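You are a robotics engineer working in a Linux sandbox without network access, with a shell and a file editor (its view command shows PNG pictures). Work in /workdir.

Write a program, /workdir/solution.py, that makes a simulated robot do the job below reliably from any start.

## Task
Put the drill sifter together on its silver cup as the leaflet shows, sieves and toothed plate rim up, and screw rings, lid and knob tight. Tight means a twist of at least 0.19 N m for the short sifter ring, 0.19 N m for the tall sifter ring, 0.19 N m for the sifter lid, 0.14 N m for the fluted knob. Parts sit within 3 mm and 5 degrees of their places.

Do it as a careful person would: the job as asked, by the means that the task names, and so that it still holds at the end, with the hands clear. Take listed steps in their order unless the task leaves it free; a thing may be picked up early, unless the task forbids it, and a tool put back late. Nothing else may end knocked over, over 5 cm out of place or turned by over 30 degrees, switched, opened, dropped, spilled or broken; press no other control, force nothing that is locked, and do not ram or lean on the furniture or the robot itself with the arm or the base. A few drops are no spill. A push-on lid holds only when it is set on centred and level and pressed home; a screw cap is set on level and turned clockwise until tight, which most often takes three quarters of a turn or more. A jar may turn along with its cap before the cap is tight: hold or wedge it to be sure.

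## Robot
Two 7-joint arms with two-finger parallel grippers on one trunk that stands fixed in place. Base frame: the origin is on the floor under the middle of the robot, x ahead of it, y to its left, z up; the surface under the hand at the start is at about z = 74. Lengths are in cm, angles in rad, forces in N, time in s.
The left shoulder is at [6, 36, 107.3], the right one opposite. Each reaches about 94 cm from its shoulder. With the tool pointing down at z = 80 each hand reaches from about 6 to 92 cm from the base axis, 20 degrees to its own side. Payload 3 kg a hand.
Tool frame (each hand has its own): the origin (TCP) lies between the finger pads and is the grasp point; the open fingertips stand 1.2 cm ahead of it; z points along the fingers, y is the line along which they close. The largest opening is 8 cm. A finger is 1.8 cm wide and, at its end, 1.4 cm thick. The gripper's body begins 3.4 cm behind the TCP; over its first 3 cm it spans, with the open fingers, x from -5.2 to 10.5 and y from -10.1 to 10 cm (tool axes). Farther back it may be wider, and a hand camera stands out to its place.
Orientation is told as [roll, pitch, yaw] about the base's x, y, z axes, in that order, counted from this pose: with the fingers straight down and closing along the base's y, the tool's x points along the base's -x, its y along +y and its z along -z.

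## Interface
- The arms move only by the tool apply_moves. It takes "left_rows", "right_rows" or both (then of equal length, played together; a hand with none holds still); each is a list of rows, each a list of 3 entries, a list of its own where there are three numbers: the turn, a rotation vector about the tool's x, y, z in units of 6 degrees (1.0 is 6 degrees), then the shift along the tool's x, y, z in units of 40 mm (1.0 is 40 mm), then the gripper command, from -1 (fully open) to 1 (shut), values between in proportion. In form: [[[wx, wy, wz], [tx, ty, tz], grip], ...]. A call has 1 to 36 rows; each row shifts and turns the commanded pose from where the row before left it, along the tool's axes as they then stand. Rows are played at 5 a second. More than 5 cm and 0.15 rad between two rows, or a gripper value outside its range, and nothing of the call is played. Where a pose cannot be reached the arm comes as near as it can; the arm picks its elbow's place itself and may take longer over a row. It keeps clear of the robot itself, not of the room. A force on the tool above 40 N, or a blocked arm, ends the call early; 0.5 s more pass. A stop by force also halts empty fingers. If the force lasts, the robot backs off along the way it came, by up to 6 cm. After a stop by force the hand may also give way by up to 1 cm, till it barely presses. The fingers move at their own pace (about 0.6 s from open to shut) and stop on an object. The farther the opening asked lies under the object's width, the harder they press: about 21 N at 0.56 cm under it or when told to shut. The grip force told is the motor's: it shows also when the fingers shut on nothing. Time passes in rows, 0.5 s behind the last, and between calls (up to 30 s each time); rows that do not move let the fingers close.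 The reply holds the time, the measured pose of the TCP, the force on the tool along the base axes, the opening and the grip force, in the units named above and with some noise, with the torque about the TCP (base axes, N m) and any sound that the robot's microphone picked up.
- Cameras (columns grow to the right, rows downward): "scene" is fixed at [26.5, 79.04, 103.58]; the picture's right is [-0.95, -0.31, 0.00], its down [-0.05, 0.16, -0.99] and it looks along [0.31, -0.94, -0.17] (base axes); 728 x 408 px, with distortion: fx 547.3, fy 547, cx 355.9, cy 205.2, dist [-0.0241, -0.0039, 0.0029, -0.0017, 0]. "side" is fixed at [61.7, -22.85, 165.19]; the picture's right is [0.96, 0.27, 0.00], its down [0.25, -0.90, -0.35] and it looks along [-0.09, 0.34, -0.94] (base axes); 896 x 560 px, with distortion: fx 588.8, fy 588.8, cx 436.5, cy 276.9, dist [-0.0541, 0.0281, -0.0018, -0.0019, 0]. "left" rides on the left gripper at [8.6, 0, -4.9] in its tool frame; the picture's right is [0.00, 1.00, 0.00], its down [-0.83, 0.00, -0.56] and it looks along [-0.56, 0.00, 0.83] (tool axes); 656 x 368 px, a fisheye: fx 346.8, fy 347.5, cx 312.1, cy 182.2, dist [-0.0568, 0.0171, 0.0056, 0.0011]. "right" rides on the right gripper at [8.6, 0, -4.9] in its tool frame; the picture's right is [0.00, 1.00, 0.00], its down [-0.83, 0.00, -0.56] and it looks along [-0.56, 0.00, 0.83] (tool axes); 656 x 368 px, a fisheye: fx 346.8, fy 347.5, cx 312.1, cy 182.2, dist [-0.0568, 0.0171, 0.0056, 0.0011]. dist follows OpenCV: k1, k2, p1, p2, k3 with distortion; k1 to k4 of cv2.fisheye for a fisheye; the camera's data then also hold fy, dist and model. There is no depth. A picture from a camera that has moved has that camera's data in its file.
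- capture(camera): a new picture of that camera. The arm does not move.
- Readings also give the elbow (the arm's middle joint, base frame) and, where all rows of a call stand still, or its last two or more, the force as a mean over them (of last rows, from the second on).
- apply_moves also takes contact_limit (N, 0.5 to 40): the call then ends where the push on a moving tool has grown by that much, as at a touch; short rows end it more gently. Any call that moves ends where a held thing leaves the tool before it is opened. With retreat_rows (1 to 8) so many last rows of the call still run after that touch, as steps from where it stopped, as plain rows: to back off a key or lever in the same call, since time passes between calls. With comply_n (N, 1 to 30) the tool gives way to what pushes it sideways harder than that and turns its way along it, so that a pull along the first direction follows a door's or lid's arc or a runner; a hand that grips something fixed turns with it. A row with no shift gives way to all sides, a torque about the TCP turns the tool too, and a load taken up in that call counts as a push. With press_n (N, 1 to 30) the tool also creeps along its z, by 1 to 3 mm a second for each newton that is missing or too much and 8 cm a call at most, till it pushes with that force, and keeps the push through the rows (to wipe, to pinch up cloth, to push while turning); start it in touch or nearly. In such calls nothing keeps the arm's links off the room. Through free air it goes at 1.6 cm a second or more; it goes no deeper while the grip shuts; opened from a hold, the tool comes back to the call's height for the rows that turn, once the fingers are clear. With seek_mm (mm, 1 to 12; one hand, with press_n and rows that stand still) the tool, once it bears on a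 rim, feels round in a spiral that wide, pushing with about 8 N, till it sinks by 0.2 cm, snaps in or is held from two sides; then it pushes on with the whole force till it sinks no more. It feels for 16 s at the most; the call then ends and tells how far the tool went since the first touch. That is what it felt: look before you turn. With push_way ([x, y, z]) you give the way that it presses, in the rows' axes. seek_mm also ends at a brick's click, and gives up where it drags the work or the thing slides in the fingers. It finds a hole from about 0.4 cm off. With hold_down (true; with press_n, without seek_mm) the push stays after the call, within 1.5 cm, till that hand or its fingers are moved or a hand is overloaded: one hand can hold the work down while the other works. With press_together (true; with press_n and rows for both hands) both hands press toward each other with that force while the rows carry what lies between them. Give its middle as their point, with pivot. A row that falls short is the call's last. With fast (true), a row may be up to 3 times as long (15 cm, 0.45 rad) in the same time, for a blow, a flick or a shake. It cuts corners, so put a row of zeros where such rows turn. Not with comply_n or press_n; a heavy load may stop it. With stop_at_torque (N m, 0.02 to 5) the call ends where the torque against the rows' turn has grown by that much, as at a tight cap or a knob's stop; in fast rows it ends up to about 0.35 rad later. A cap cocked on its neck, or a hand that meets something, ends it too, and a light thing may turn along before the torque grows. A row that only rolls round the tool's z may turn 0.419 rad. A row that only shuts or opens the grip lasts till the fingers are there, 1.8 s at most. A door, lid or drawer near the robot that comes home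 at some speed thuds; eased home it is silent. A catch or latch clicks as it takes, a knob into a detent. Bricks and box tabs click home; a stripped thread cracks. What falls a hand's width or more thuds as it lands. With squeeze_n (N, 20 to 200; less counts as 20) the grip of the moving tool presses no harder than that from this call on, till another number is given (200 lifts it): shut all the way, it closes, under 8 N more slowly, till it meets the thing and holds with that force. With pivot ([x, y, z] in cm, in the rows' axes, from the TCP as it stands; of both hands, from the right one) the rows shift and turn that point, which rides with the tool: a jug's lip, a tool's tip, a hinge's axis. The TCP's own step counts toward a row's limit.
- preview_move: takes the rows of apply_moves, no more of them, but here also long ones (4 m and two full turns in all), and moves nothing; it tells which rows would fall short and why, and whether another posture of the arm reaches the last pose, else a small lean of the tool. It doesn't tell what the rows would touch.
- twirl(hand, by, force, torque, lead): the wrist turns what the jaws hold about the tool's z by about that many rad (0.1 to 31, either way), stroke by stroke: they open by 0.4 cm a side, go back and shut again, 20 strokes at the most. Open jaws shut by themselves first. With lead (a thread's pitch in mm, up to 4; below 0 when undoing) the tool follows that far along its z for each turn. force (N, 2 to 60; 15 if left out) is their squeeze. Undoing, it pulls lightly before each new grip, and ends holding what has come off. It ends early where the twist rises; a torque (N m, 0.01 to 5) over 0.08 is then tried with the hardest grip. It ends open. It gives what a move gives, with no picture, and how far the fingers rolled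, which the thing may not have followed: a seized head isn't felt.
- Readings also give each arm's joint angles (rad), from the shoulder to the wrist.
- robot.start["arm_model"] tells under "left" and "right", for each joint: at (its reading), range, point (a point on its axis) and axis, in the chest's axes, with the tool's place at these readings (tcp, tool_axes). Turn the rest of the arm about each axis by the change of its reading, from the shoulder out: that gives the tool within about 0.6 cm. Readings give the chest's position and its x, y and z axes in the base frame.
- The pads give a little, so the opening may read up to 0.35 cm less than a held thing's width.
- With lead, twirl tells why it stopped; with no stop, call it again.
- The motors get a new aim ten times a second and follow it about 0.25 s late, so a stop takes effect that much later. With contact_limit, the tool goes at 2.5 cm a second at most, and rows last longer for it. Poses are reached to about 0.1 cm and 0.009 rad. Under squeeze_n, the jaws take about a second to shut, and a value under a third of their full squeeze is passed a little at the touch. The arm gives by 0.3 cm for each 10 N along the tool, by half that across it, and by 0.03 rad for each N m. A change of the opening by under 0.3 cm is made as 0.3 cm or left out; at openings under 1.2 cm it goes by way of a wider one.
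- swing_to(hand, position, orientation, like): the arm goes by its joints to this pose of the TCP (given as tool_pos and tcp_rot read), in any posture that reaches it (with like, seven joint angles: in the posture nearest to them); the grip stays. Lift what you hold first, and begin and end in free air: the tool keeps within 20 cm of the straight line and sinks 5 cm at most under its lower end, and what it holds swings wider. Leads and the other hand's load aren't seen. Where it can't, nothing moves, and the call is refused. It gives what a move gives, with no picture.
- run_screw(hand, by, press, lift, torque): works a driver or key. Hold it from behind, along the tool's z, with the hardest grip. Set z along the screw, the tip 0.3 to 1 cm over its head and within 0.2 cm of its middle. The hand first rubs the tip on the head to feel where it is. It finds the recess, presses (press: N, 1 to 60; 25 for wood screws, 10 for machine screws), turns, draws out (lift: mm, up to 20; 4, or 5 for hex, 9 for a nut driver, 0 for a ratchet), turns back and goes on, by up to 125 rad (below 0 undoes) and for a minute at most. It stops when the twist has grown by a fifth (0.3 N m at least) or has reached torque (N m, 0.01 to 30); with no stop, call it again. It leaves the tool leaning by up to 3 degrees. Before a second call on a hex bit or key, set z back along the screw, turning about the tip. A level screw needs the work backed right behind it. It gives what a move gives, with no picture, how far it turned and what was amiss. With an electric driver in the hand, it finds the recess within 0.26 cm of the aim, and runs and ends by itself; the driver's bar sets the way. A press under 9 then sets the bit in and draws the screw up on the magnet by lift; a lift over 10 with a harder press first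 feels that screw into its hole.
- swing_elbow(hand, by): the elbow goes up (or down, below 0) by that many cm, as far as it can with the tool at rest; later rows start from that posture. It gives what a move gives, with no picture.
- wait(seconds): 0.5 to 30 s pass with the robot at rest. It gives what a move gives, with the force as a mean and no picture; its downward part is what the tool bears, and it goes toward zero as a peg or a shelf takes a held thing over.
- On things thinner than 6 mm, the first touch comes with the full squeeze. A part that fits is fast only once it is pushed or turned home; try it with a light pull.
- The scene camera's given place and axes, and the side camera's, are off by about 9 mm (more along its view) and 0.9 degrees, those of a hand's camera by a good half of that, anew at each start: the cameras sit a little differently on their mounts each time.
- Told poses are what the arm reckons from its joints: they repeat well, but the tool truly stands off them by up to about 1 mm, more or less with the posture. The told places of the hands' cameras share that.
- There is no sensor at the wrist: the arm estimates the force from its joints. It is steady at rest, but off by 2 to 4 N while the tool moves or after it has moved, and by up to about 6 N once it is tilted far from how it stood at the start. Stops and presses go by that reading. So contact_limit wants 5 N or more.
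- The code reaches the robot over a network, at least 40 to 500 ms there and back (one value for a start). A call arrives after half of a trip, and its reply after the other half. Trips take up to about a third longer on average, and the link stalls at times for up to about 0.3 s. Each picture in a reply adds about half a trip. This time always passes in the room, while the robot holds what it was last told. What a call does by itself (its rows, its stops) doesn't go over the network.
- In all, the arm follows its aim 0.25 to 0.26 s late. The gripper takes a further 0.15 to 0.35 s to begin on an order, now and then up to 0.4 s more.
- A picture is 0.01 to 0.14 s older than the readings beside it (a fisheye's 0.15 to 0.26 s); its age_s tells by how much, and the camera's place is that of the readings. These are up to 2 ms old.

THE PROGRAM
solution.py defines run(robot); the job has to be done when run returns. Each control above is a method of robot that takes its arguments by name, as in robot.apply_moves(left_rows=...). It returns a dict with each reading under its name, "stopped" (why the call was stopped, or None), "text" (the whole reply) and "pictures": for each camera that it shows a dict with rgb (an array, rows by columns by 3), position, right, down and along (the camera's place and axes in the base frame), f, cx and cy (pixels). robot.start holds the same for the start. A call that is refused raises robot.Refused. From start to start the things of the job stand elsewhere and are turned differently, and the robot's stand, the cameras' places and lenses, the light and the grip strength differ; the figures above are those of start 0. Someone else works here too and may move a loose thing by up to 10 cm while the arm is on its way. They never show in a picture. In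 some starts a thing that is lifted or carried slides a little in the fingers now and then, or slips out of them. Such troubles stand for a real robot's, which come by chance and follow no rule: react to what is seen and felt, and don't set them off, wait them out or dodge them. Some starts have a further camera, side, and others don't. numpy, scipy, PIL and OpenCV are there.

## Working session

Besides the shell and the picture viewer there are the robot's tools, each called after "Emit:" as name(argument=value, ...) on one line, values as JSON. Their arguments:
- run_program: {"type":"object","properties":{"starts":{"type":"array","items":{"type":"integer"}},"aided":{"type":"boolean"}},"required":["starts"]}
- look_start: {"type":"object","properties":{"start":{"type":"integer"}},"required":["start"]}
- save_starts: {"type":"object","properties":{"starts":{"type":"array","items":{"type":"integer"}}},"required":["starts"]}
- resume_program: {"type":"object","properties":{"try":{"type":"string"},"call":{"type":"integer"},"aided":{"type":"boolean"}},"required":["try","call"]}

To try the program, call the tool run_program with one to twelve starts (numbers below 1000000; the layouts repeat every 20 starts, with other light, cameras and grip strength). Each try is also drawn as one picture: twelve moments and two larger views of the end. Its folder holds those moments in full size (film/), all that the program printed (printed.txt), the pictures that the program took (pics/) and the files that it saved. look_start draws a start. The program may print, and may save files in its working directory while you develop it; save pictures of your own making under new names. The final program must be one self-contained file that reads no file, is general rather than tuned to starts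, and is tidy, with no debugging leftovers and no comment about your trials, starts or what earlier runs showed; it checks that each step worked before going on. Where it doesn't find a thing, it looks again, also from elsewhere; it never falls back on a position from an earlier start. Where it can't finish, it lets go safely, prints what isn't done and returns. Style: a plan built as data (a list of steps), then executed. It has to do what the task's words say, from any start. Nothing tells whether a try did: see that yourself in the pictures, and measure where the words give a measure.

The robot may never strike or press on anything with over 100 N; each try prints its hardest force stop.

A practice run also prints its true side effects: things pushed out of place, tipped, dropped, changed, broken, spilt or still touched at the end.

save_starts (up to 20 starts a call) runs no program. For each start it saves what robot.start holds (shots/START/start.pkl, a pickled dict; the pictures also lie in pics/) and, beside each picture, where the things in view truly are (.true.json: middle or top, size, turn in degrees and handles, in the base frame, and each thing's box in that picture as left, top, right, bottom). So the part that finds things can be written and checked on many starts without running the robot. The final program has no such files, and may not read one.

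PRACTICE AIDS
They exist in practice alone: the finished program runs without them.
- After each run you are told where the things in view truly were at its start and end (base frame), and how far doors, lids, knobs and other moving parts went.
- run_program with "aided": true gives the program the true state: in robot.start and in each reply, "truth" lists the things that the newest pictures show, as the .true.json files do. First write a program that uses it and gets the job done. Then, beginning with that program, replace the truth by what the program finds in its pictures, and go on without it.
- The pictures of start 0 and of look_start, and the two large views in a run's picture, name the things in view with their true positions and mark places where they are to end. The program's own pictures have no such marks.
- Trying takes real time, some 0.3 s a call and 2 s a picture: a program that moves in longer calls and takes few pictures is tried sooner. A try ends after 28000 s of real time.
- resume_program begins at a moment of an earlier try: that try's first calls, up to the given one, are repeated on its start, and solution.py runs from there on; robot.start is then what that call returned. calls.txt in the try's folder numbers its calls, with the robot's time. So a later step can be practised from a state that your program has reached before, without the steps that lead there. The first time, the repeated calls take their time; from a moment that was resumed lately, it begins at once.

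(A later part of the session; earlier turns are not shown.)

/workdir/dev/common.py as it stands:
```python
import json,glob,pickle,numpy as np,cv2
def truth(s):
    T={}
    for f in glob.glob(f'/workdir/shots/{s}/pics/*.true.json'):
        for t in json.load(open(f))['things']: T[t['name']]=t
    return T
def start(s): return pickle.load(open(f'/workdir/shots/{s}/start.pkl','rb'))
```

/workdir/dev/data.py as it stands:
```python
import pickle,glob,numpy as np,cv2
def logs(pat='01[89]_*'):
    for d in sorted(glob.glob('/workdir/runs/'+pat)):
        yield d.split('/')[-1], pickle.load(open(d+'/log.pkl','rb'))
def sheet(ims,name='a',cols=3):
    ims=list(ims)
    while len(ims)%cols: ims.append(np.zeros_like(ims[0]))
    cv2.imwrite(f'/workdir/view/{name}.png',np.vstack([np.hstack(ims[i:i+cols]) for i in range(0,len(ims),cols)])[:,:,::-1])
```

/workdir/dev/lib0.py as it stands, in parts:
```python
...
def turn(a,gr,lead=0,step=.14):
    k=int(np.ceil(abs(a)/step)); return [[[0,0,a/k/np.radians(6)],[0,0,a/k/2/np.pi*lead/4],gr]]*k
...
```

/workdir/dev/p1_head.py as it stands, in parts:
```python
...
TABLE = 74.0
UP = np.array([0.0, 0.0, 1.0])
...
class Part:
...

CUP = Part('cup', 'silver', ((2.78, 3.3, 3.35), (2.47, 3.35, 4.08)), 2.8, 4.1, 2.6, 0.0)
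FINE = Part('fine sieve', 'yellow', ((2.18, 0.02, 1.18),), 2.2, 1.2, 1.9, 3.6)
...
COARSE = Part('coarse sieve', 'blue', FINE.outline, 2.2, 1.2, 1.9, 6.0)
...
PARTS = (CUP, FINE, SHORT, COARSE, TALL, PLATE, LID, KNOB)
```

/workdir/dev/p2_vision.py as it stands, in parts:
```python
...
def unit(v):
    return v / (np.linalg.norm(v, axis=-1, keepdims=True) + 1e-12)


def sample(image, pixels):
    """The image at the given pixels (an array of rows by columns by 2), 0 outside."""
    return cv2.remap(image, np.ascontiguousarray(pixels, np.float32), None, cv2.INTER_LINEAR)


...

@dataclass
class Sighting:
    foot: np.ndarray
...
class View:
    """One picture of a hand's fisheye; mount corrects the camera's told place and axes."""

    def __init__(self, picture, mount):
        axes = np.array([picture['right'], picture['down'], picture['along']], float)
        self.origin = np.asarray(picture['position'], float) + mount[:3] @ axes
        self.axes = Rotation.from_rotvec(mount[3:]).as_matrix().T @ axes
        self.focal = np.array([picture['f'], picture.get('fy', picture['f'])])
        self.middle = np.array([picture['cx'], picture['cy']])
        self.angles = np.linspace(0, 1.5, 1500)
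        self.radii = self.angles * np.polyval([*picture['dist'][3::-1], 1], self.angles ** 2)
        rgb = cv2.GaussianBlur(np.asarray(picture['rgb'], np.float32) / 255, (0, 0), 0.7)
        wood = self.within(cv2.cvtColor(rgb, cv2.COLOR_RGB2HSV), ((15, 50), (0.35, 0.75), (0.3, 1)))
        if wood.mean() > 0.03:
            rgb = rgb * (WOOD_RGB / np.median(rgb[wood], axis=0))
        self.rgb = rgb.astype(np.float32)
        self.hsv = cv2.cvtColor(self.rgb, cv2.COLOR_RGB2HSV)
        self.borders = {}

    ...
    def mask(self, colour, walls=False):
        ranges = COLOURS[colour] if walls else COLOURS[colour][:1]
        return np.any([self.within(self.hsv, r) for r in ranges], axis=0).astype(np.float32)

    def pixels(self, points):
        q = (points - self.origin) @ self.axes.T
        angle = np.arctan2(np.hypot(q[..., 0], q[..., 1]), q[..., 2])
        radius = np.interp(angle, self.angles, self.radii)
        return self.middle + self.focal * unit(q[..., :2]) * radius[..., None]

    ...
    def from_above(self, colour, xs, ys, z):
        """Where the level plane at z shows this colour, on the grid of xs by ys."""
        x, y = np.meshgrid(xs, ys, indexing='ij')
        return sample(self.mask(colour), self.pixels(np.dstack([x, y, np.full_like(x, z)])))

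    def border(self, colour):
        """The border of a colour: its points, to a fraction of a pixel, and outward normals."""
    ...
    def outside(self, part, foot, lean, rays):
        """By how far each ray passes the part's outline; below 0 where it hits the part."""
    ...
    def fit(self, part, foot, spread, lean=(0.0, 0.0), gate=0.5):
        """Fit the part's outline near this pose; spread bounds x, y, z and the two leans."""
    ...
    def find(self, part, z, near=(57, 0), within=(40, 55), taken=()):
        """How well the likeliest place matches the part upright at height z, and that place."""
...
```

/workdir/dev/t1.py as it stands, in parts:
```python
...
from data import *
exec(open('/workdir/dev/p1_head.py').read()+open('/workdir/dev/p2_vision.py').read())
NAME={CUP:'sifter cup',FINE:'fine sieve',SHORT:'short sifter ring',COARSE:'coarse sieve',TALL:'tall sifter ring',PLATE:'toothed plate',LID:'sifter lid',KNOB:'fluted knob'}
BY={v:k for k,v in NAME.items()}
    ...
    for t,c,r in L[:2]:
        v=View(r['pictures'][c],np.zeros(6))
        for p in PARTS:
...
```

View /workdir/view/a.png

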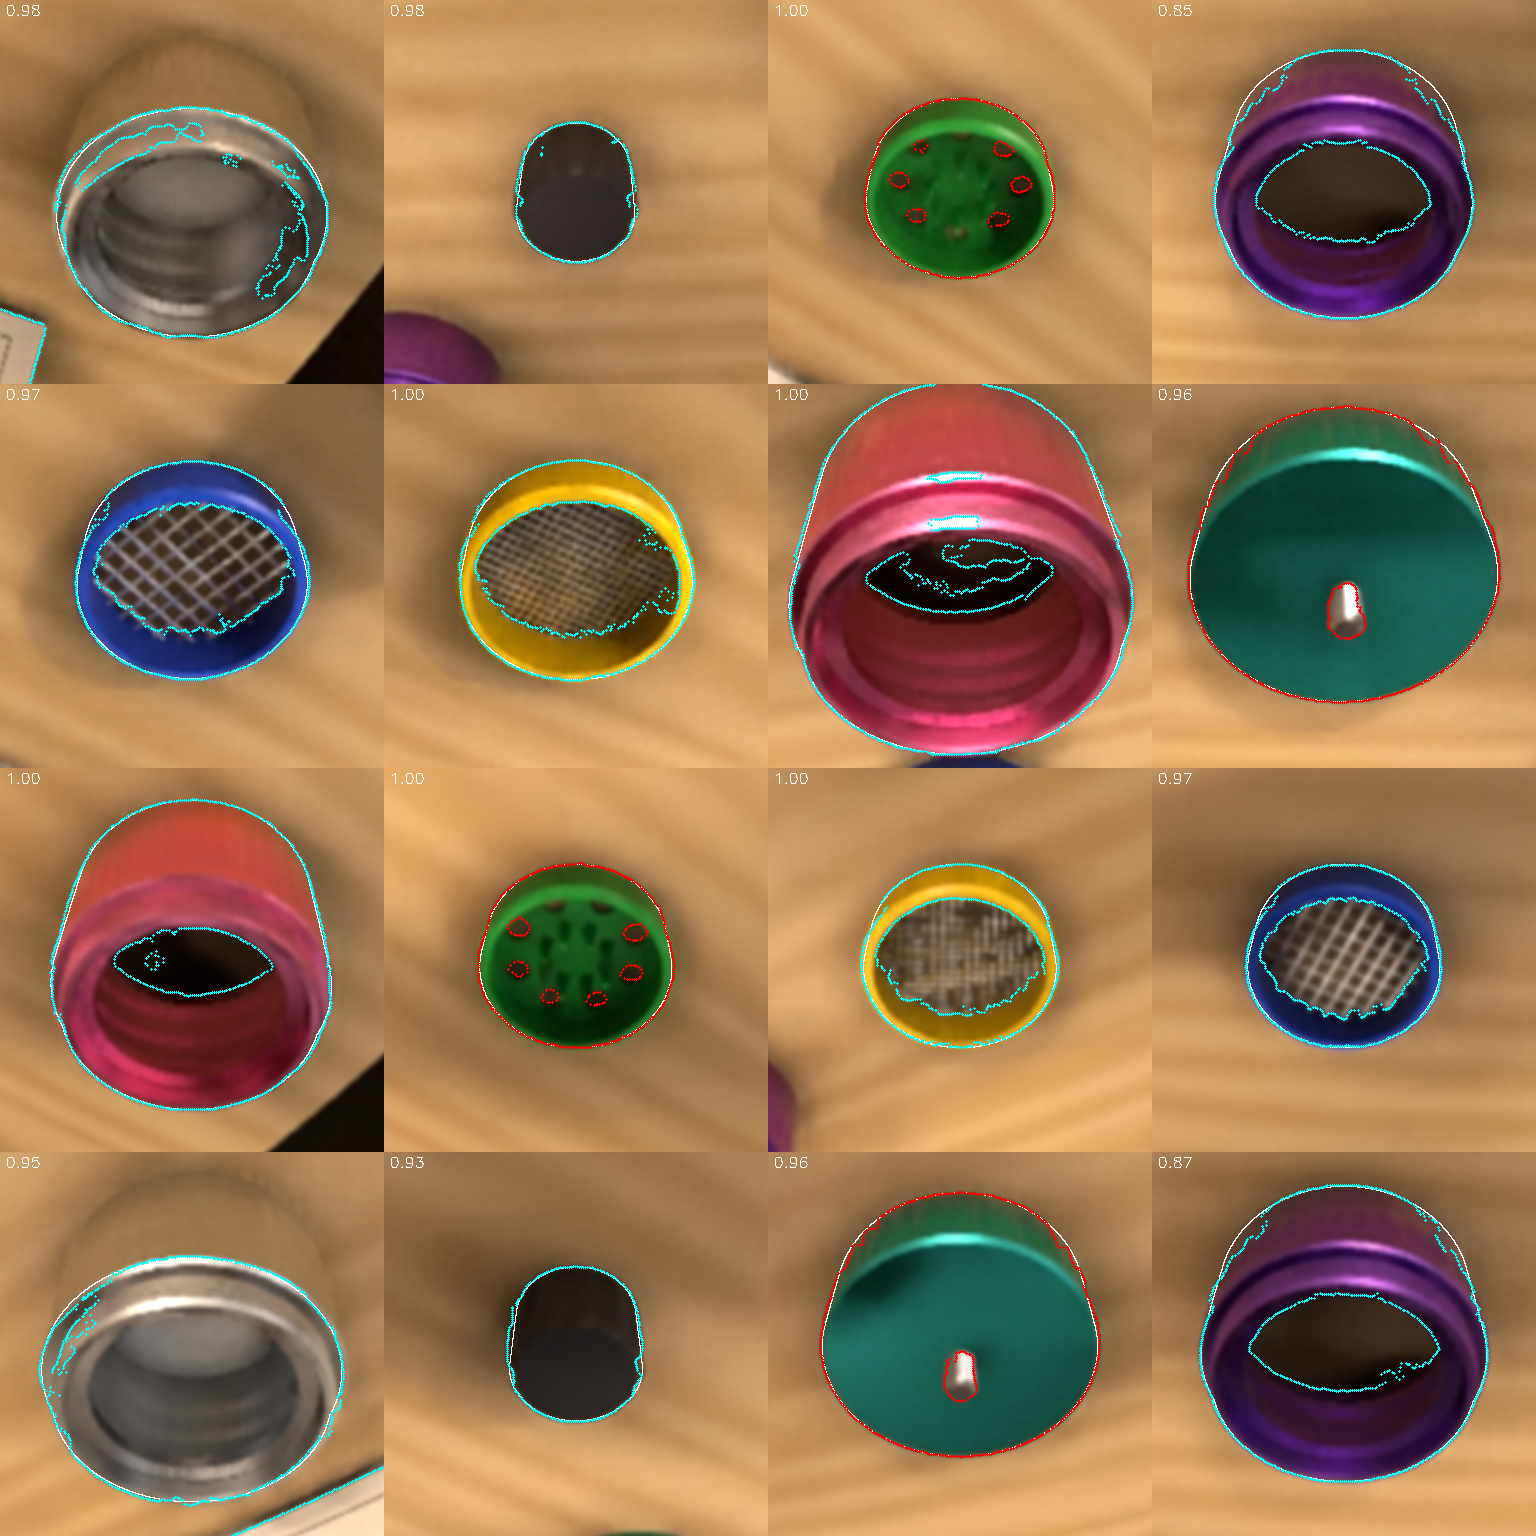

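```bash
cd /workdir/dev; cat >> p2_vision.py <<'E'


def solve_mount(pictures, part, place):
    """The camera's mount from pictures of one part at rest, and the worst misfit left (cm)."""
    mount, place = np.zeros(6), np.array(place, float)
    for _ in range(2):
        views = [View(picture, mount) for picture in pictures]
        seen = [view.fit(part, view.find(part, TABLE, place, (9, 9))[1], (1, 1, 1, 0, 0)) for view in views]
        if min(sighting.cover for sighting in seen) < 0.6:
            return mount, np.inf
        offsets = [view.axes @ (sighting.foot - view.origin) for view, sighting in zip(views, seen)]

        def misfits(guess):
            errors = []
            for picture, offset in zip(pictures, offsets):
                origin, axes = camera_pose(picture, guess[:6])
                error = axes @ (np.array([*guess[6:], TABLE]) - origin) - offset
                errors.append(error - 0.85 * unit(offset) * (error @ unit(offset)))
            return np.array(errors)

        best = least_squares(lambda g: np.r_[misfits(g).ravel() / 0.015, g[:3] / 0.4, g[3:6] / 0.007],
                             np.r_[mount, place[:2]], x_scale=[1, 1, 1, 0.05, 0.05, 0.05, 1, 1]).x
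        mount, place = best[:6], best[6:]
    return mount, np.linalg.norm(misfits(best), axis=1).max()
E
python - <<'E'
s=open('p2_vision.py').read()
s=s.replace('''        axes = np.array([picture['right'], picture['down'], picture['along']], float)
        self.origin = np.asarray(picture['position'], float) + mount[:3] @ axes
        self.axes = Rotation.from_rotvec(mount[3:]).as_matrix().T @ axes
''','''        self.origin, self.axes = camera_pose(picture, mount)
''').replace('''@dataclass
class Sighting''','''def camera_pose(picture, mount):
    """The camera's place and axes, with the told ones corrected by its mount's shift and turn."""
    axes = np.array([picture['right'], picture['down'], picture['along']], float)
    origin = np.asarray(picture['position'], float) + mount[:3] @ axes
    return origin, Rotation.from_rotvec(mount[3:]).as_matrix().T @ axes


@dataclass
class Sighting''').replace("fisheye; mount corrects the camera's told place and axes.","fisheye camera.")
open('p2_vision.py','w').write(s)
E
cat > t4.py <<'E'
from t1 import *
E={p:[] for p in PARTS}; t0=time.time()
for n,L in logs():
    for h in('left','right'):
        cal=[(t,r) for t,c,r in L if c==h and t.startswith('cal')]
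        nm=cal[0][0][4:]; T={a['name']:a for a in cal[0][1]['truth']}
        m,w=solve_mount([r['pictures'][h] for t,r in cal],BY[nm],T[nm]['centre'][:2])
        out=[]
        for t,c,r in L[5:]:
            if c!=h or (t.startswith('cal') and r is not cal[-1][1]): continue
            q=t.split(' ',1)[1]; p=BY[q]; tr=np.array({a['name']:a for a in r['truth']}[q]['centre'])
            v=View(r['pictures'][h],m); f=v.find(p,TABLE,tr,(9,9))[1]
            s=v.fit(p,f,(1,1,.03,0,0)); s2=v.fit(p,s.foot,(1,1,1,0,0),gate=.3); s3=v.fit(p,s.foot,(1,1,1,.2,.2),gate=.3)
            xt=unit((v.origin-s.foot)*[1,1,0]); d=s.foot-tr; d[2]=0
            E[p].append((d@xt,np.cross(xt,d)[2],s2.foot[2]-74,s.cover,np.degrees(np.cross(UP,xt)[:2]@s3.lean),s3.foot[2]-74)); out.append(f'{p.name[:4]}({d[0]*10:.1f},{d[1]*10:.1f},{(s2.foot[2]-74)*10:.1f})')
        print(n[9:],h[0],nm[:6],'w%.3f'%w,np.round(m[:3],1),np.round(np.degrees(m[3:]),1),*out)
print(time.time()-t0)
for p in PARTS: print(p.name,len(E[p]),'mean',np.mean(E[p],0).round(3),'sd',np.std(E[p],0).round(3),'mincover',np.min(E[p],0)[3].round(2))
E
python t4.py
```

```text
1 l toothe w0.020 [-0.1  0.2 -0.4] [0.3 0.2 0.1] toot(0.8,0.9,-0.3) coar(0.8,1.4,0.2) tall(0.3,1.0,1.3) cup(0.6,0.7,0.6)
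1 r sifter w0.048 [0.  0.1 0.3] [-0.2 -0.   0. ] lid(0.1,0.7,0.7) shor(0.2,0.5,2.2) fine(-0.9,1.2,2.2) knob(0.3,0.9,-3.4)
15 l toothe w0.014 [ 0.1  0.2 -1.3] [0.1 0.1 0. ] toot(-0.8,-0.6,-0.0) shor(-0.5,-0.3,1.2) coar(-1.2,-0.6,0.4) tall(-1.7,-0.3,2.3)
15 r sifter w0.042 [0.4 0.  0. ] [0.  0.3 0.1] lid(-1.1,1.1,0.7) fine(-0.8,1.0,2.5) knob(-0.0,0.3,-2.3) cup(0.3,2.4,3.2)
3 l sifter w0.046 [ 0.1 -0.  -0.4] [-0.2 -0.3 -0.2] lid(-0.5,-0.9,0.6) toot(0.3,-0.9,1.5) tall(-0.9,0.2,3.0) knob(1.1,-0.3,-2.7)
3 r coarse w0.018 [-0.  -0.4 -0.5] [-0.   0.2  0.1] coar(-0.8,-0.9,-0.2) shor(-1.2,-1.6,0.9)
7 l short  w0.062 [ 0.   0.2 -0.2] [ 0.6 -0.1 -0.1] shor(-0.0,-1.4,1.2) coar(0.4,-2.2,0.1) toot(0.2,-1.9,0.1) tall(-1.1,-2.8,1.9)
7 r sifter w0.045 [ 0.1 -0.  -0.9] [ 0.  -0.6 -0.4] lid(-1.6,-0.4,0.5) fine(-1.4,-0.2,1.7) cup(0.2,-1.2,1.7) knob(-0.6,-0.4,-2.7)
20 l short  w0.116 [ 0.2  0.7 -2.2] [ 0.6 -0.  -0. ] shor(-1.4,-0.8,1.8) toot(-1.0,-0.7,0.4) knob(-1.0,-1.1,-4.5) cup(-1.6,0.5,1.5)
20 r sifter w0.059 [-0.5  0.2  1.4] [-0.3  0.4  0.3] lid(-2.5,0.5,1.2) tall(-2.4,1.0,3.7) fine(-2.1,0.1,2.2) coar(-1.4,0.7,2.2)
22 l fine s w0.172 [ 0.3 -0.  -0.5] [-0.3 -0.3 -0.3] fine(-0.0,1.0,2.6) tall(-0.8,-1.5,3.9) coar(0.1,0.8,2.3) knob(0.1,-0.7,-2.1)
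22 r toothe w0.022 [ 0.1 -0.2 -0.4] [0.1 0.4 0.2] toot(0.6,0.9,0.2) shor(0.7,1.3,1.5) lid(-0.3,0.2,-1.2) cup(3.1,0.0,1.8)
24 l fine s w0.035 [ 0.3  0.3 -1.5] [0.3 0.7 0.4] fine(0.0,0.7,0.3) tall(-0.3,1.1,0.9) coar(0.1,0.9,-0.5) knob(0.5,0.3,-5.7)
24 r short  w0.081 [ 0.2 -0.1  1.4] [0.4 0.5 0.3] shor(-1.2,1.2,1.8) lid(-1.1,1.9,-0.5) toot(-0.3,0.5,0.5) cup(0.6,1.2,1.1)
26 l coarse w0.052 [-0.4 -0.3 -0.1] [-0.3  0.8  0.6] coar(-0.6,-0.7,1.2) tall(-0.7,-1.0,2.6) toot(0.2,-0.8,0.6) cup(0.7,-0.7,1.5)
26 r sifter w0.059 [0.1 0.3 0.5] [-0.6 -0.2 -0.2] lid(-1.1,0.4,1.3) fine(-2.3,-0.1,2.0) shor(0.2,-0.1,2.6) knob(-1.3,0.2,-1.9)
28 l coarse w0.034 [ 0.3  0.5 -1.2] [-0.5  0.1  0. ] coar(-1.2,-0.5,1.3) fine(-0.3,-0.2,1.7) toot(-1.3,-0.9,0.9) tall(-1.9,-0.9,2.9)
28 r short  w0.033 [ 0.  -0.3  0.2] [-0.4  0.1  0.1] shor(-2.3,-0.2,0.5) lid(-1.6,-0.2,-1.4) knob(-1.9,-0.4,-4.3) cup(-2.0,-0.4,0.5)
29 l sifter w0.046 [0.2 0.5 0.5] [-0.  -0.2 -0.2] lid(1.8,0.5,1.3) coar(2.3,0.4,2.5) tall(0.9,1.1,2.9) knob(1.9,-0.1,-2.0)
29 r toothe w0.019 [-0.1 -0.1  0.7] [-0.2 -0.5 -0.3] toot(1.4,0.4,0.4) fine(2.0,0.3,1.2) shor(1.5,0.5,1.6) cup(2.7,0.4,0.8)
30 l toothe w0.016 [ 0.4 -0.2 -0.2] [ 0.3 -0.  -0.1] toot(-0.3,1.4,0.2) fine(0.7,1.3,0.6) coar(1.1,-0.1,0.2) cup(0.7,1.1,-0.7)
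30 r sifter w0.047 [ 0.3  0.2 -0. ] [ 0.4 -0.1 -0.1] lid(2.5,-0.5,0.8) shor(3.1,-0.0,3.0) tall(2.4,-1.4,3.7) knob(3.2,-0.8,-1.9)
32 l short  w0.131 [-0.1 -0.3  0.1] [-0.2  0.7  0.5] shor(0.5,-1.2,2.3) tall(-0.7,-0.7,2.3) coar(0.1,-1.1,0.8) knob(1.5,-0.3,-2.9)
32 r sifter w0.081 [ 0.2  0.5 -0.2] [-0.7 -0.2 -0.1] lid(-1.0,-0.4,1.4) fine(-0.4,0.5,2.9) toot(-1.2,-0.9,2.3) cup(-0.5,0.4,2.9)
33 l toothe w0.023 [-0.6  0.4  0.1] [-0.6 -0.3 -0.1] toot(1.4,1.0,0.2) coar(1.3,-0.5,1.2) tall(0.7,0.8,1.2) knob(1.6,1.3,-4.2)
33 r fine s w0.117 [-0.2  0.4 -0.2] [-0.  -0.7 -0.4] fine(-0.0,-0.0,1.9) lid(0.2,-0.8,0.2) shor(0.8,0.0,2.8) cup(1.9,0.8,1.2)
34 l toothe w0.025 [-0.1 -0.3 -0. ] [-0.3 -0.  -0. ] toot(-0.1,0.4,-0.2) tall(-0.8,-0.9,1.9) cup(-0.2,-0.1,0.9) knob(0.4,-0.5,-3.5)
34 r fine s w0.023 [-0.7  0.7  0.5] [0.4 0.  0.2] fine(0.7,0.8,0.3) lid(-0.0,0.8,-1.4) shor(1.0,0.4,0.5) coar(1.9,0.3,-1.2)
36 l coarse w0.012 [-0.7  0.5  0.4] [-0.5  0.2  0.3] coar(-0.3,1.2,0.1) tall(0.9,0.1,1.1) toot(-0.5,0.6,-0.4) knob(1.2,0.7,-4.9)
36 r short  w0.041 [-0.4  0.6 -0.1] [-0.4 -0.5 -0.3] shor(0.2,1.5,0.8) lid(1.6,0.4,-1.5) fine(0.6,0.9,-0.3) cup(1.8,1.6,-0.4)
38 l toothe w0.014 [-0.6 -0.5 -0.3] [0.1 0.  0.1] toot(-0.8,-0.5,0.2) shor(-1.5,-0.2,1.8) tall(-1.6,0.4,2.3) knob(0.2,0.4,-4.3)
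38 r sifter w0.047 [0.1 0.3 0.1] [ 0.1 -0.4 -0.3] lid(-1.9,-1.2,0.5) coar(-1.5,-0.3,1.9) fine(-1.2,0.1,2.4) cup(-0.4,-0.9,2.0)
27.61480188369751
cup 15 mean [-0.058 -0.015  0.125  0.88   0.394  0.105] sd [0.136 0.103 0.102 0.094 0.862 0.091] mincover 0.64
fine sieve 15 mean [ 0.039 -0.06   0.161  0.988 -2.314  0.23 ] sd [0.096 0.064 0.095 0.022 1.173 0.097] mincover 0.91
short ring 16 mean [0.005 0.02  0.166 0.869 1.856 0.166] sd [0.119 0.103 0.076 0.049 4.401 0.083] mincover 0.75
coarse sieve 16 mean [-0.013 -0.009  0.079  0.986 -2.294  0.174] sd [0.107 0.099 0.104 0.022 0.557 0.096] mincover 0.91
tall ring 16 mean [0.063 0.001 0.237 0.975 0.89  0.244] sd [0.128 0.098 0.092 0.042 0.794 0.092] mincover 0.83
toothed plate 16 mean [ 0.012 -0.01   0.042  1.    -2.523  0.136] sd [0.092 0.082 0.067 0.    0.36  0.07 ] mincover 1.0
lid 16 mean [ 0.042 -0.002  0.019  0.956 -0.627  0.027] sd [0.134 0.081 0.102 0.04  1.249 0.102] mincover 0.84
knob 16 mean [-0.045 -0.019 -0.332  0.803  9.164 -0.132] sd [0.122 0.064 0.115 0.141 2.39  0.164] mincover 0.55
```

```bash
cd /workdir/dev; cat > t5.py <<'E'
from t1 import *
from scipy.sparse import lil_matrix
import dataclasses
obs=[];mounts=[];places=[];truths=[]
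for n,L in logs():
    for h in('left','right'):
        cal=[(t,r) for t,c,r in L if c==h and t.startswith('cal')]
        nm=cal[0][0][4:]; T={a['name']:a for a in cal[0][1]['truth']}
        m,w=solve_mount([r['pictures'][h] for t,r in cal],BY[nm],T[nm]['centre'][:2]); mounts.append(np.r_[m,0]); idx={}
        for t,c,r in L[2:]:
            if c!=h: continue
            pic=r['pictures'][h]; v=View(pic,m); T={a['name']:a for a in r['truth']}
            for p in PARTS:
                q=NAME[p]
                if q not in T: continue
                tr=np.array(T[q]['centre']); px=v.pixels(tr)
                if not(70<px[0]<580 and 50<px[1]<250) or np.linalg.norm(tr-v.origin)>27: continue
                if n[9:]=='34' and p is COARSE and not t.endswith(q): continue
                s=v.fit(p,np.r_[tr[:2],74],(1,1,.3,0,0))
                if s.cover<.75: continue
                pts,nr=v.border(p.colour); g=v.outside(p,s.foot,s.lean,v.rays(pts)); pix=np.linalg.norm(s.foot-v.origin)/347
                u=(abs(g)<2.5*pix)&(v.outside(p,s.foot,s.lean,v.rays(pts+nr))-g>.6*pix)
                pts=pts[u]; pts=pts[np.random.default_rng(0).permutation(len(pts))[:70]]
                if q not in idx: idx[q]=len(places); places.append(s.foot[:2]); truths.append(tr[:2])
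                obs.append((len(mounts)-1,idx[q],p,{k:a for k,a in pic.items() if k!='rgb'},v.rays(pts)@v.axes.T,pix))
print(len(obs),len(places))
D={p:np.array([p.outline[0][0],p.outline[0][1],p.outline[0][2]]+([p.outline[1][0],p.outline[1][2]] if len(p.outline)>1 else [])) for p in PARTS}
off={};k=len(mounts)*7+len(places)*2
for p in PARTS: off[p]=k;k+=len(D[p])
x0=np.r_[np.ravel(mounts),np.ravel(places),np.concatenate([D[p] for p in PARTS])]; M=len(mounts)*7
prior=np.r_[np.zeros(M),np.ravel(truths),x0[M+2*len(places):]]
sig=np.r_[np.tile([.4,.4,.8,.007,.007,.007,float(sys.argv[1])],len(mounts)),np.full(2*len(places),.12),np.full(k-M-2*len(places),.1)]
class V: pass
def outl(d): return ((d[0],d[1],d[2]),)+(((d[3],d[2],d[4]),) if len(d)>3 else ())
def res(x):
    out=[]
    for mi,pi,p,pic,rays,pix in obs:
        v=V(); m=x[7*mi:7*mi+7]; v.origin,ax=camera_pose(pic,m[:6]); q=V(); q.outline=outl(x[off[p]:off[p]+len(D[p])])
        g=View.outside(v,q,np.r_[x[M+2*pi:M+2*pi+2],74],(0,0),unit(rays*[1+m[6],1+m[6],1])@ax)/pix
        out.append(np.arcsinh(g/.4)*.4/1.2)
    return np.r_[np.concatenate(out),(x-prior)/sig]
S=lil_matrix((len(res(x0)),k),dtype=bool);i=0
for mi,pi,p,pic,rays,pix in obs:
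    n=len(rays); S[i:i+n,7*mi:7*mi+7]=1; S[i:i+n,M+2*pi:M+2*pi+2]=1; S[i:i+n,off[p]:off[p]+len(D[p])]=1; i+=n
for j in range(k): S[i+j,j]=1
from scipy.optimize._numdiff import approx_derivative,group_columns
import scipy.sparse as sp
G=group_columns(S); x=x0.copy()
for it in range(7):
    r=res(x); J=approx_derivative(res,x,method='2-point',abs_step=1e-5,sparsity=(S,G))
    x=x-np.linalg.solve((J.T@J).toarray(),J.T@r); print(it,(r**2).sum(),r[:i].std()*1.2)
for p in PARTS: print(p.name,x[off[p]:off[p]+len(D[p])].round(3))
print('mount sd',x[:M].reshape(-1,7).std(0).round(4),x[:M].reshape(-1,7).mean(0).round(4))
print('truth err',(x[M:M+2*len(places)]-np.ravel(truths)).std())
E
python t5.py 0.00001; python t5.py 0.01 | tail -12
```

```text
328 153
0 10824.198187425904 0.7915893088412692
1 6974.853039405007 0.6340322476975047
2 4847.882940455764 0.5288314132082687
3 3802.982895737247 0.46277308909528125
4 3379.2128390749635 0.4345244737406287
5 3151.288953824088 0.41733734914220866
6 3096.6911097735956 0.4129556681853536
cup [2.728 3.367 3.399 2.422 4.123]
fine sieve [2.188 0.091 1.079]
short ring [2.759 0.051 2.415 2.468 3.066]
coarse sieve [2.186 0.094 1.084]
tall ring [2.793 0.076 3.325 2.466 4.08 ]
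toothed plate [2.185 0.092 1.063]
lid [2.75  0.011 1.844]
knob [1.332 0.033 1.861]
mount sd [0.3042 0.3049 0.7515 0.0056 0.0069 0.0056 0.    ] [-0.0338  0.1479  0.1506  0.0011  0.0003  0.0005  0.    ]
truth err 0.09512508511575585
5 3100.8164600344667 0.4129840306029591
6 3072.8808161286265 0.4105401728565657
cup [2.727 3.363 3.402 2.42  4.121]
fine sieve [2.187 0.094 1.083]
short ring [2.759 0.05  2.412 2.466 3.065]
coarse sieve [2.186 0.095 1.086]
tall ring [2.793 0.082 3.326 2.467 4.082]
toothed plate [2.185 0.096 1.067]
lid [2.751 0.012 1.845]
knob [1.332 0.032 1.859]
mount sd [0.3029 0.3055 0.7663 0.0055 0.0069 0.0056 0.0045] [-0.0346  0.1449  0.1871  0.0008  0.0003  0.0004  0.0027]
truth err 0.09517610855058845
```

```bash
cd /workdir/dev; python - <<'E'
import re
s=open('p1_head.py').read()
a=s.index("CUP = Part")
s=s[:a]+'''DISC = ((2.186, 0.09, 1.075),)
CUP = Part('cup', 'silver', ((2.73, 3.36, 3.4), (2.42, 3.4, 4.12)), 2.8, 4.1, 2.6, 0.0)
FINE = Part('fine sieve', 'yellow', DISC, 2.2, 1.2, 1.9, 3.6)
SHORT = Part('short ring', 'purple', ((2.76, 0.05, 2.41), (2.467, 2.41, 3.07)), 2.8, 3.1, 2.1, 3.4)
COARSE = Part('coarse sieve', 'blue', DISC, 2.2, 1.2, 1.9, 6.0)
TALL = Part('tall ring', 'pink', ((2.79, 0.07, 3.33), (2.467, 3.33, 4.08)), 2.8, 4.1, 3.0, 5.8)
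PLATE = Part('toothed plate', 'green', DISC, 2.2, 1.2, 1.9, 9.4)
LID = Part('lid', 'teal', ((2.75, 0.01, 1.845),), 2.8, 2.8, 1.7, 9.2)
KNOB = Part('knob', 'black', ((1.33, 0.03, 1.86),), 1.4, 2.0, 1.8, 11.15)
PARTS = (CUP, FINE, SHORT, COARSE, TALL, PLATE, LID, KNOB)
'''
open('p1_head.py','w').write(s)
E
sed -i 's/g\[:3\] \/ 0.4, g\[3:6\] \/ 0.007\]/g[:6] \/ MOUNT_SPREAD]/; s/^WOOD_RGB = .*/&\nMOUNT_SPREAD = np.array([0.3, 0.3, 0.8, 0.006, 0.006, 0.006])/' p2_vision.py
python t4.py | tail -9; python - <<'E'
import cv2,numpy as np,sys
sys.path.insert(0,'/workdir/dev')
from common import *
a=cv2.imread('/workdir/start0/pics/000_side.png'); b=cv2.imread('/workdir/start0/pics/000_scene.png')
cv2.imwrite('/workdir/view/a.png',np.hstack([a,cv2.copyMakeBorder(b,0,152,0,0,0)]))
P=np.array([[start(s)[h+'_tool_pos'] for h in('left','right')] for s in range(20)]); print(P.min(0),P.max(0))
E
```

```text
27.719266891479492
cup 15 mean [ 0.015 -0.01   0.078  0.905  0.205  0.065] sd [0.134 0.1   0.077 0.066 0.825 0.082] mincover 0.71
fine sieve 15 mean [ 0.034 -0.052  0.112  0.992  0.059  0.104] sd [0.089 0.069 0.061 0.021 1.047 0.08 ] mincover 0.92
short ring 16 mean [0.023 0.017 0.079 0.869 2.537 0.073] sd [0.107 0.102 0.076 0.044 3.947 0.076] mincover 0.77
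coarse sieve 16 mean [-0.012 -0.009  0.094  0.984 -0.045  0.097] sd [0.101 0.1   0.077 0.023 0.566 0.087] mincover 0.91
tall ring 16 mean [0.017 0.002 0.075 0.996 0.529 0.079] sd [0.129 0.096 0.077 0.014 0.735 0.077] mincover 0.94
toothed plate 16 mean [ 0.008 -0.009  0.056  1.    -0.209  0.065] sd [0.091 0.081 0.048 0.    0.394 0.049] mincover 1.0
lid 16 mean [ 0.047 -0.003  0.066  0.955 -0.338  0.066] sd [0.134 0.082 0.043 0.034 1.275 0.047] mincover 0.85
knob 16 mean [ 1.000e-03 -2.000e-02  4.600e-02  9.750e-01  7.926e+00  1.870e-01] sd [0.116 0.063 0.086 0.027 2.217 0.115] mincover 0.92
[[ 40.55   6.29  98.85]
 [ 40.66 -34.95  99.14]] [[ 66.2   40.68 109.73]
 [ 65.85  -0.71 109.31]]
```

View /workdir/view/a.png

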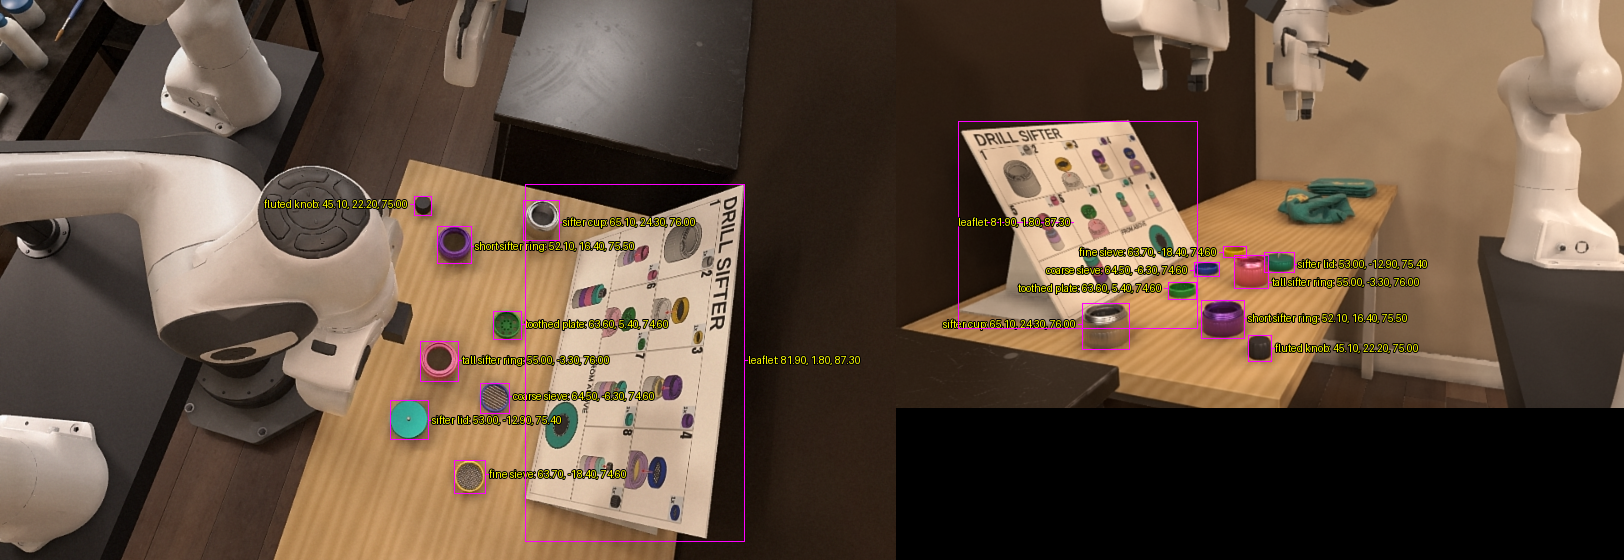

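```bash
cd /workdir/dev; cat > /tmp/tri.py <<'E'
import sys; sys.path.insert(0,'/workdir/dev')
from t1 import *
from common import start
st=start(0)
def ray(p,px):
    K=np.array([[p['f'],0,p['cx']],[0,p['fy'],p['cy']],[0,0,1]])
    q=cv2.undistortPoints(np.array([[px]],float),K,np.array(p['dist']))[0,0]
    return np.array(p['position']),unit(q[0]*p['right']+q[1]*p['down']+p['along'])
def tri(a,b):
    t=np.linalg.lstsq(np.c_[a[1],-b[1]],b[0]-a[0],rcond=None)[0]; return (a[0]+t[0]*a[1]).round(1),(b[0]+t[1]*b[1]).round(1)
S,C=st['pictures']['side'],st['pictures']['scene']
print('cab corner',tri(ray(S,(494,114)),ray(C,(222,366))))
o,d=ray(S,(410,160)); print('table corner',o+d*(74-o[2])/d[2])
for z in (80,85,90):
    o,d=ray(S,(738,168)); print('cab far',z,o+d*(z-o[2])/d[2])
for n,L in logs():
    v=View(L[0][2]['pictures']['left'],np.zeros(6)); xs=np.arange(25,80,.5); ys=np.arange(-10,60,.5)
    m=v.from_above('wood',xs,ys,74)*0
    x,y=np.meshgrid(xs,ys,indexing='ij'); m=sample((v.mask('wood')*(v.hsv[...,2]>.42)).astype(np.float32),v.pixels(np.dstack([x,y,x*0+74])))
    T={a['name']:a for a in L[-1][2]['truth']};T.update({a['name']:a for a in L[0][2]['truth']})
    print(n[9:],'front',xs[m[:,20:50].mean(1)>.4][0],'left',ys[m[50:80].mean(0)>.3][-1],'max part y',max(T[NAME[p]]['centre'][1] for p in PARTS if NAME[p] in T), end=' | ')
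L=dict(logs('018_start15'))['018_start15']
a=View(L[0][2]['pictures']['left'],np.zeros(6)); b=View(L[1][2]['pictures']['right'],np.zeros(6))
sheet([L[0][2]['pictures']['left']['rgb'],L[1][2]['pictures']['right']['rgb']],'a',2)
r=a.rays(np.array([[388.,171]]))[0]
print(); print([(a.origin+r*(z-a.origin[2])/r[2]).round(1) for z in (80,85,90)])
E
python /tmp/tri.py
```

```text
cab corner (array([54.7, 39.2, 81.1]), array([52.9, 38.4, 80.6]))
table corner [41.86928682 30.75246611 74.        ]
cab far 80 [96.97105277 40.84065445 80.        ]
cab far 85 [94.90091233 37.10250123 85.        ]
cab far 90 [92.83077189 33.36434802 90.        ]
1 front 30.5 left 30.5 max part y 20.4 | 15 front 35.5 left 25.0 max part y 25.0 | 3 front 45.0 left 46.0 max part y 36.8 | 7 front 35.5 left 40.5 max part y 30.7 | 20 front 40.0 left 30.0 max part y 24.3 | 22 front 40.0 left 45.5 max part y 36.4 | 24 front 45.0 left 29.5 max part y 25.4 | 26 front 40.0 left 25.5 max part y 13.2 | 28 front 30.0 left 39.5 max part y 33.7 | 29 front 44.5 left 41.0 max part y 32.3 | 30 front 45.5 left 35.5 max part y 28.9 | 32 front 45.0 left 35.0 max part y 23.6 | 33 front 34.5 left 37.0 max part y 20.6 | 34 front 45.0 left 35.5 max part y 25.7 | 36 front 39.5 left 31.5 max part y 16.5 | 38 front 41.0 left 31.0 max part y 20.3 | 
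[array([48.5, 26.3, 80. ]), array([47.3, 25.2, 85. ]), array([46.1, 24. , 90. ])]
```

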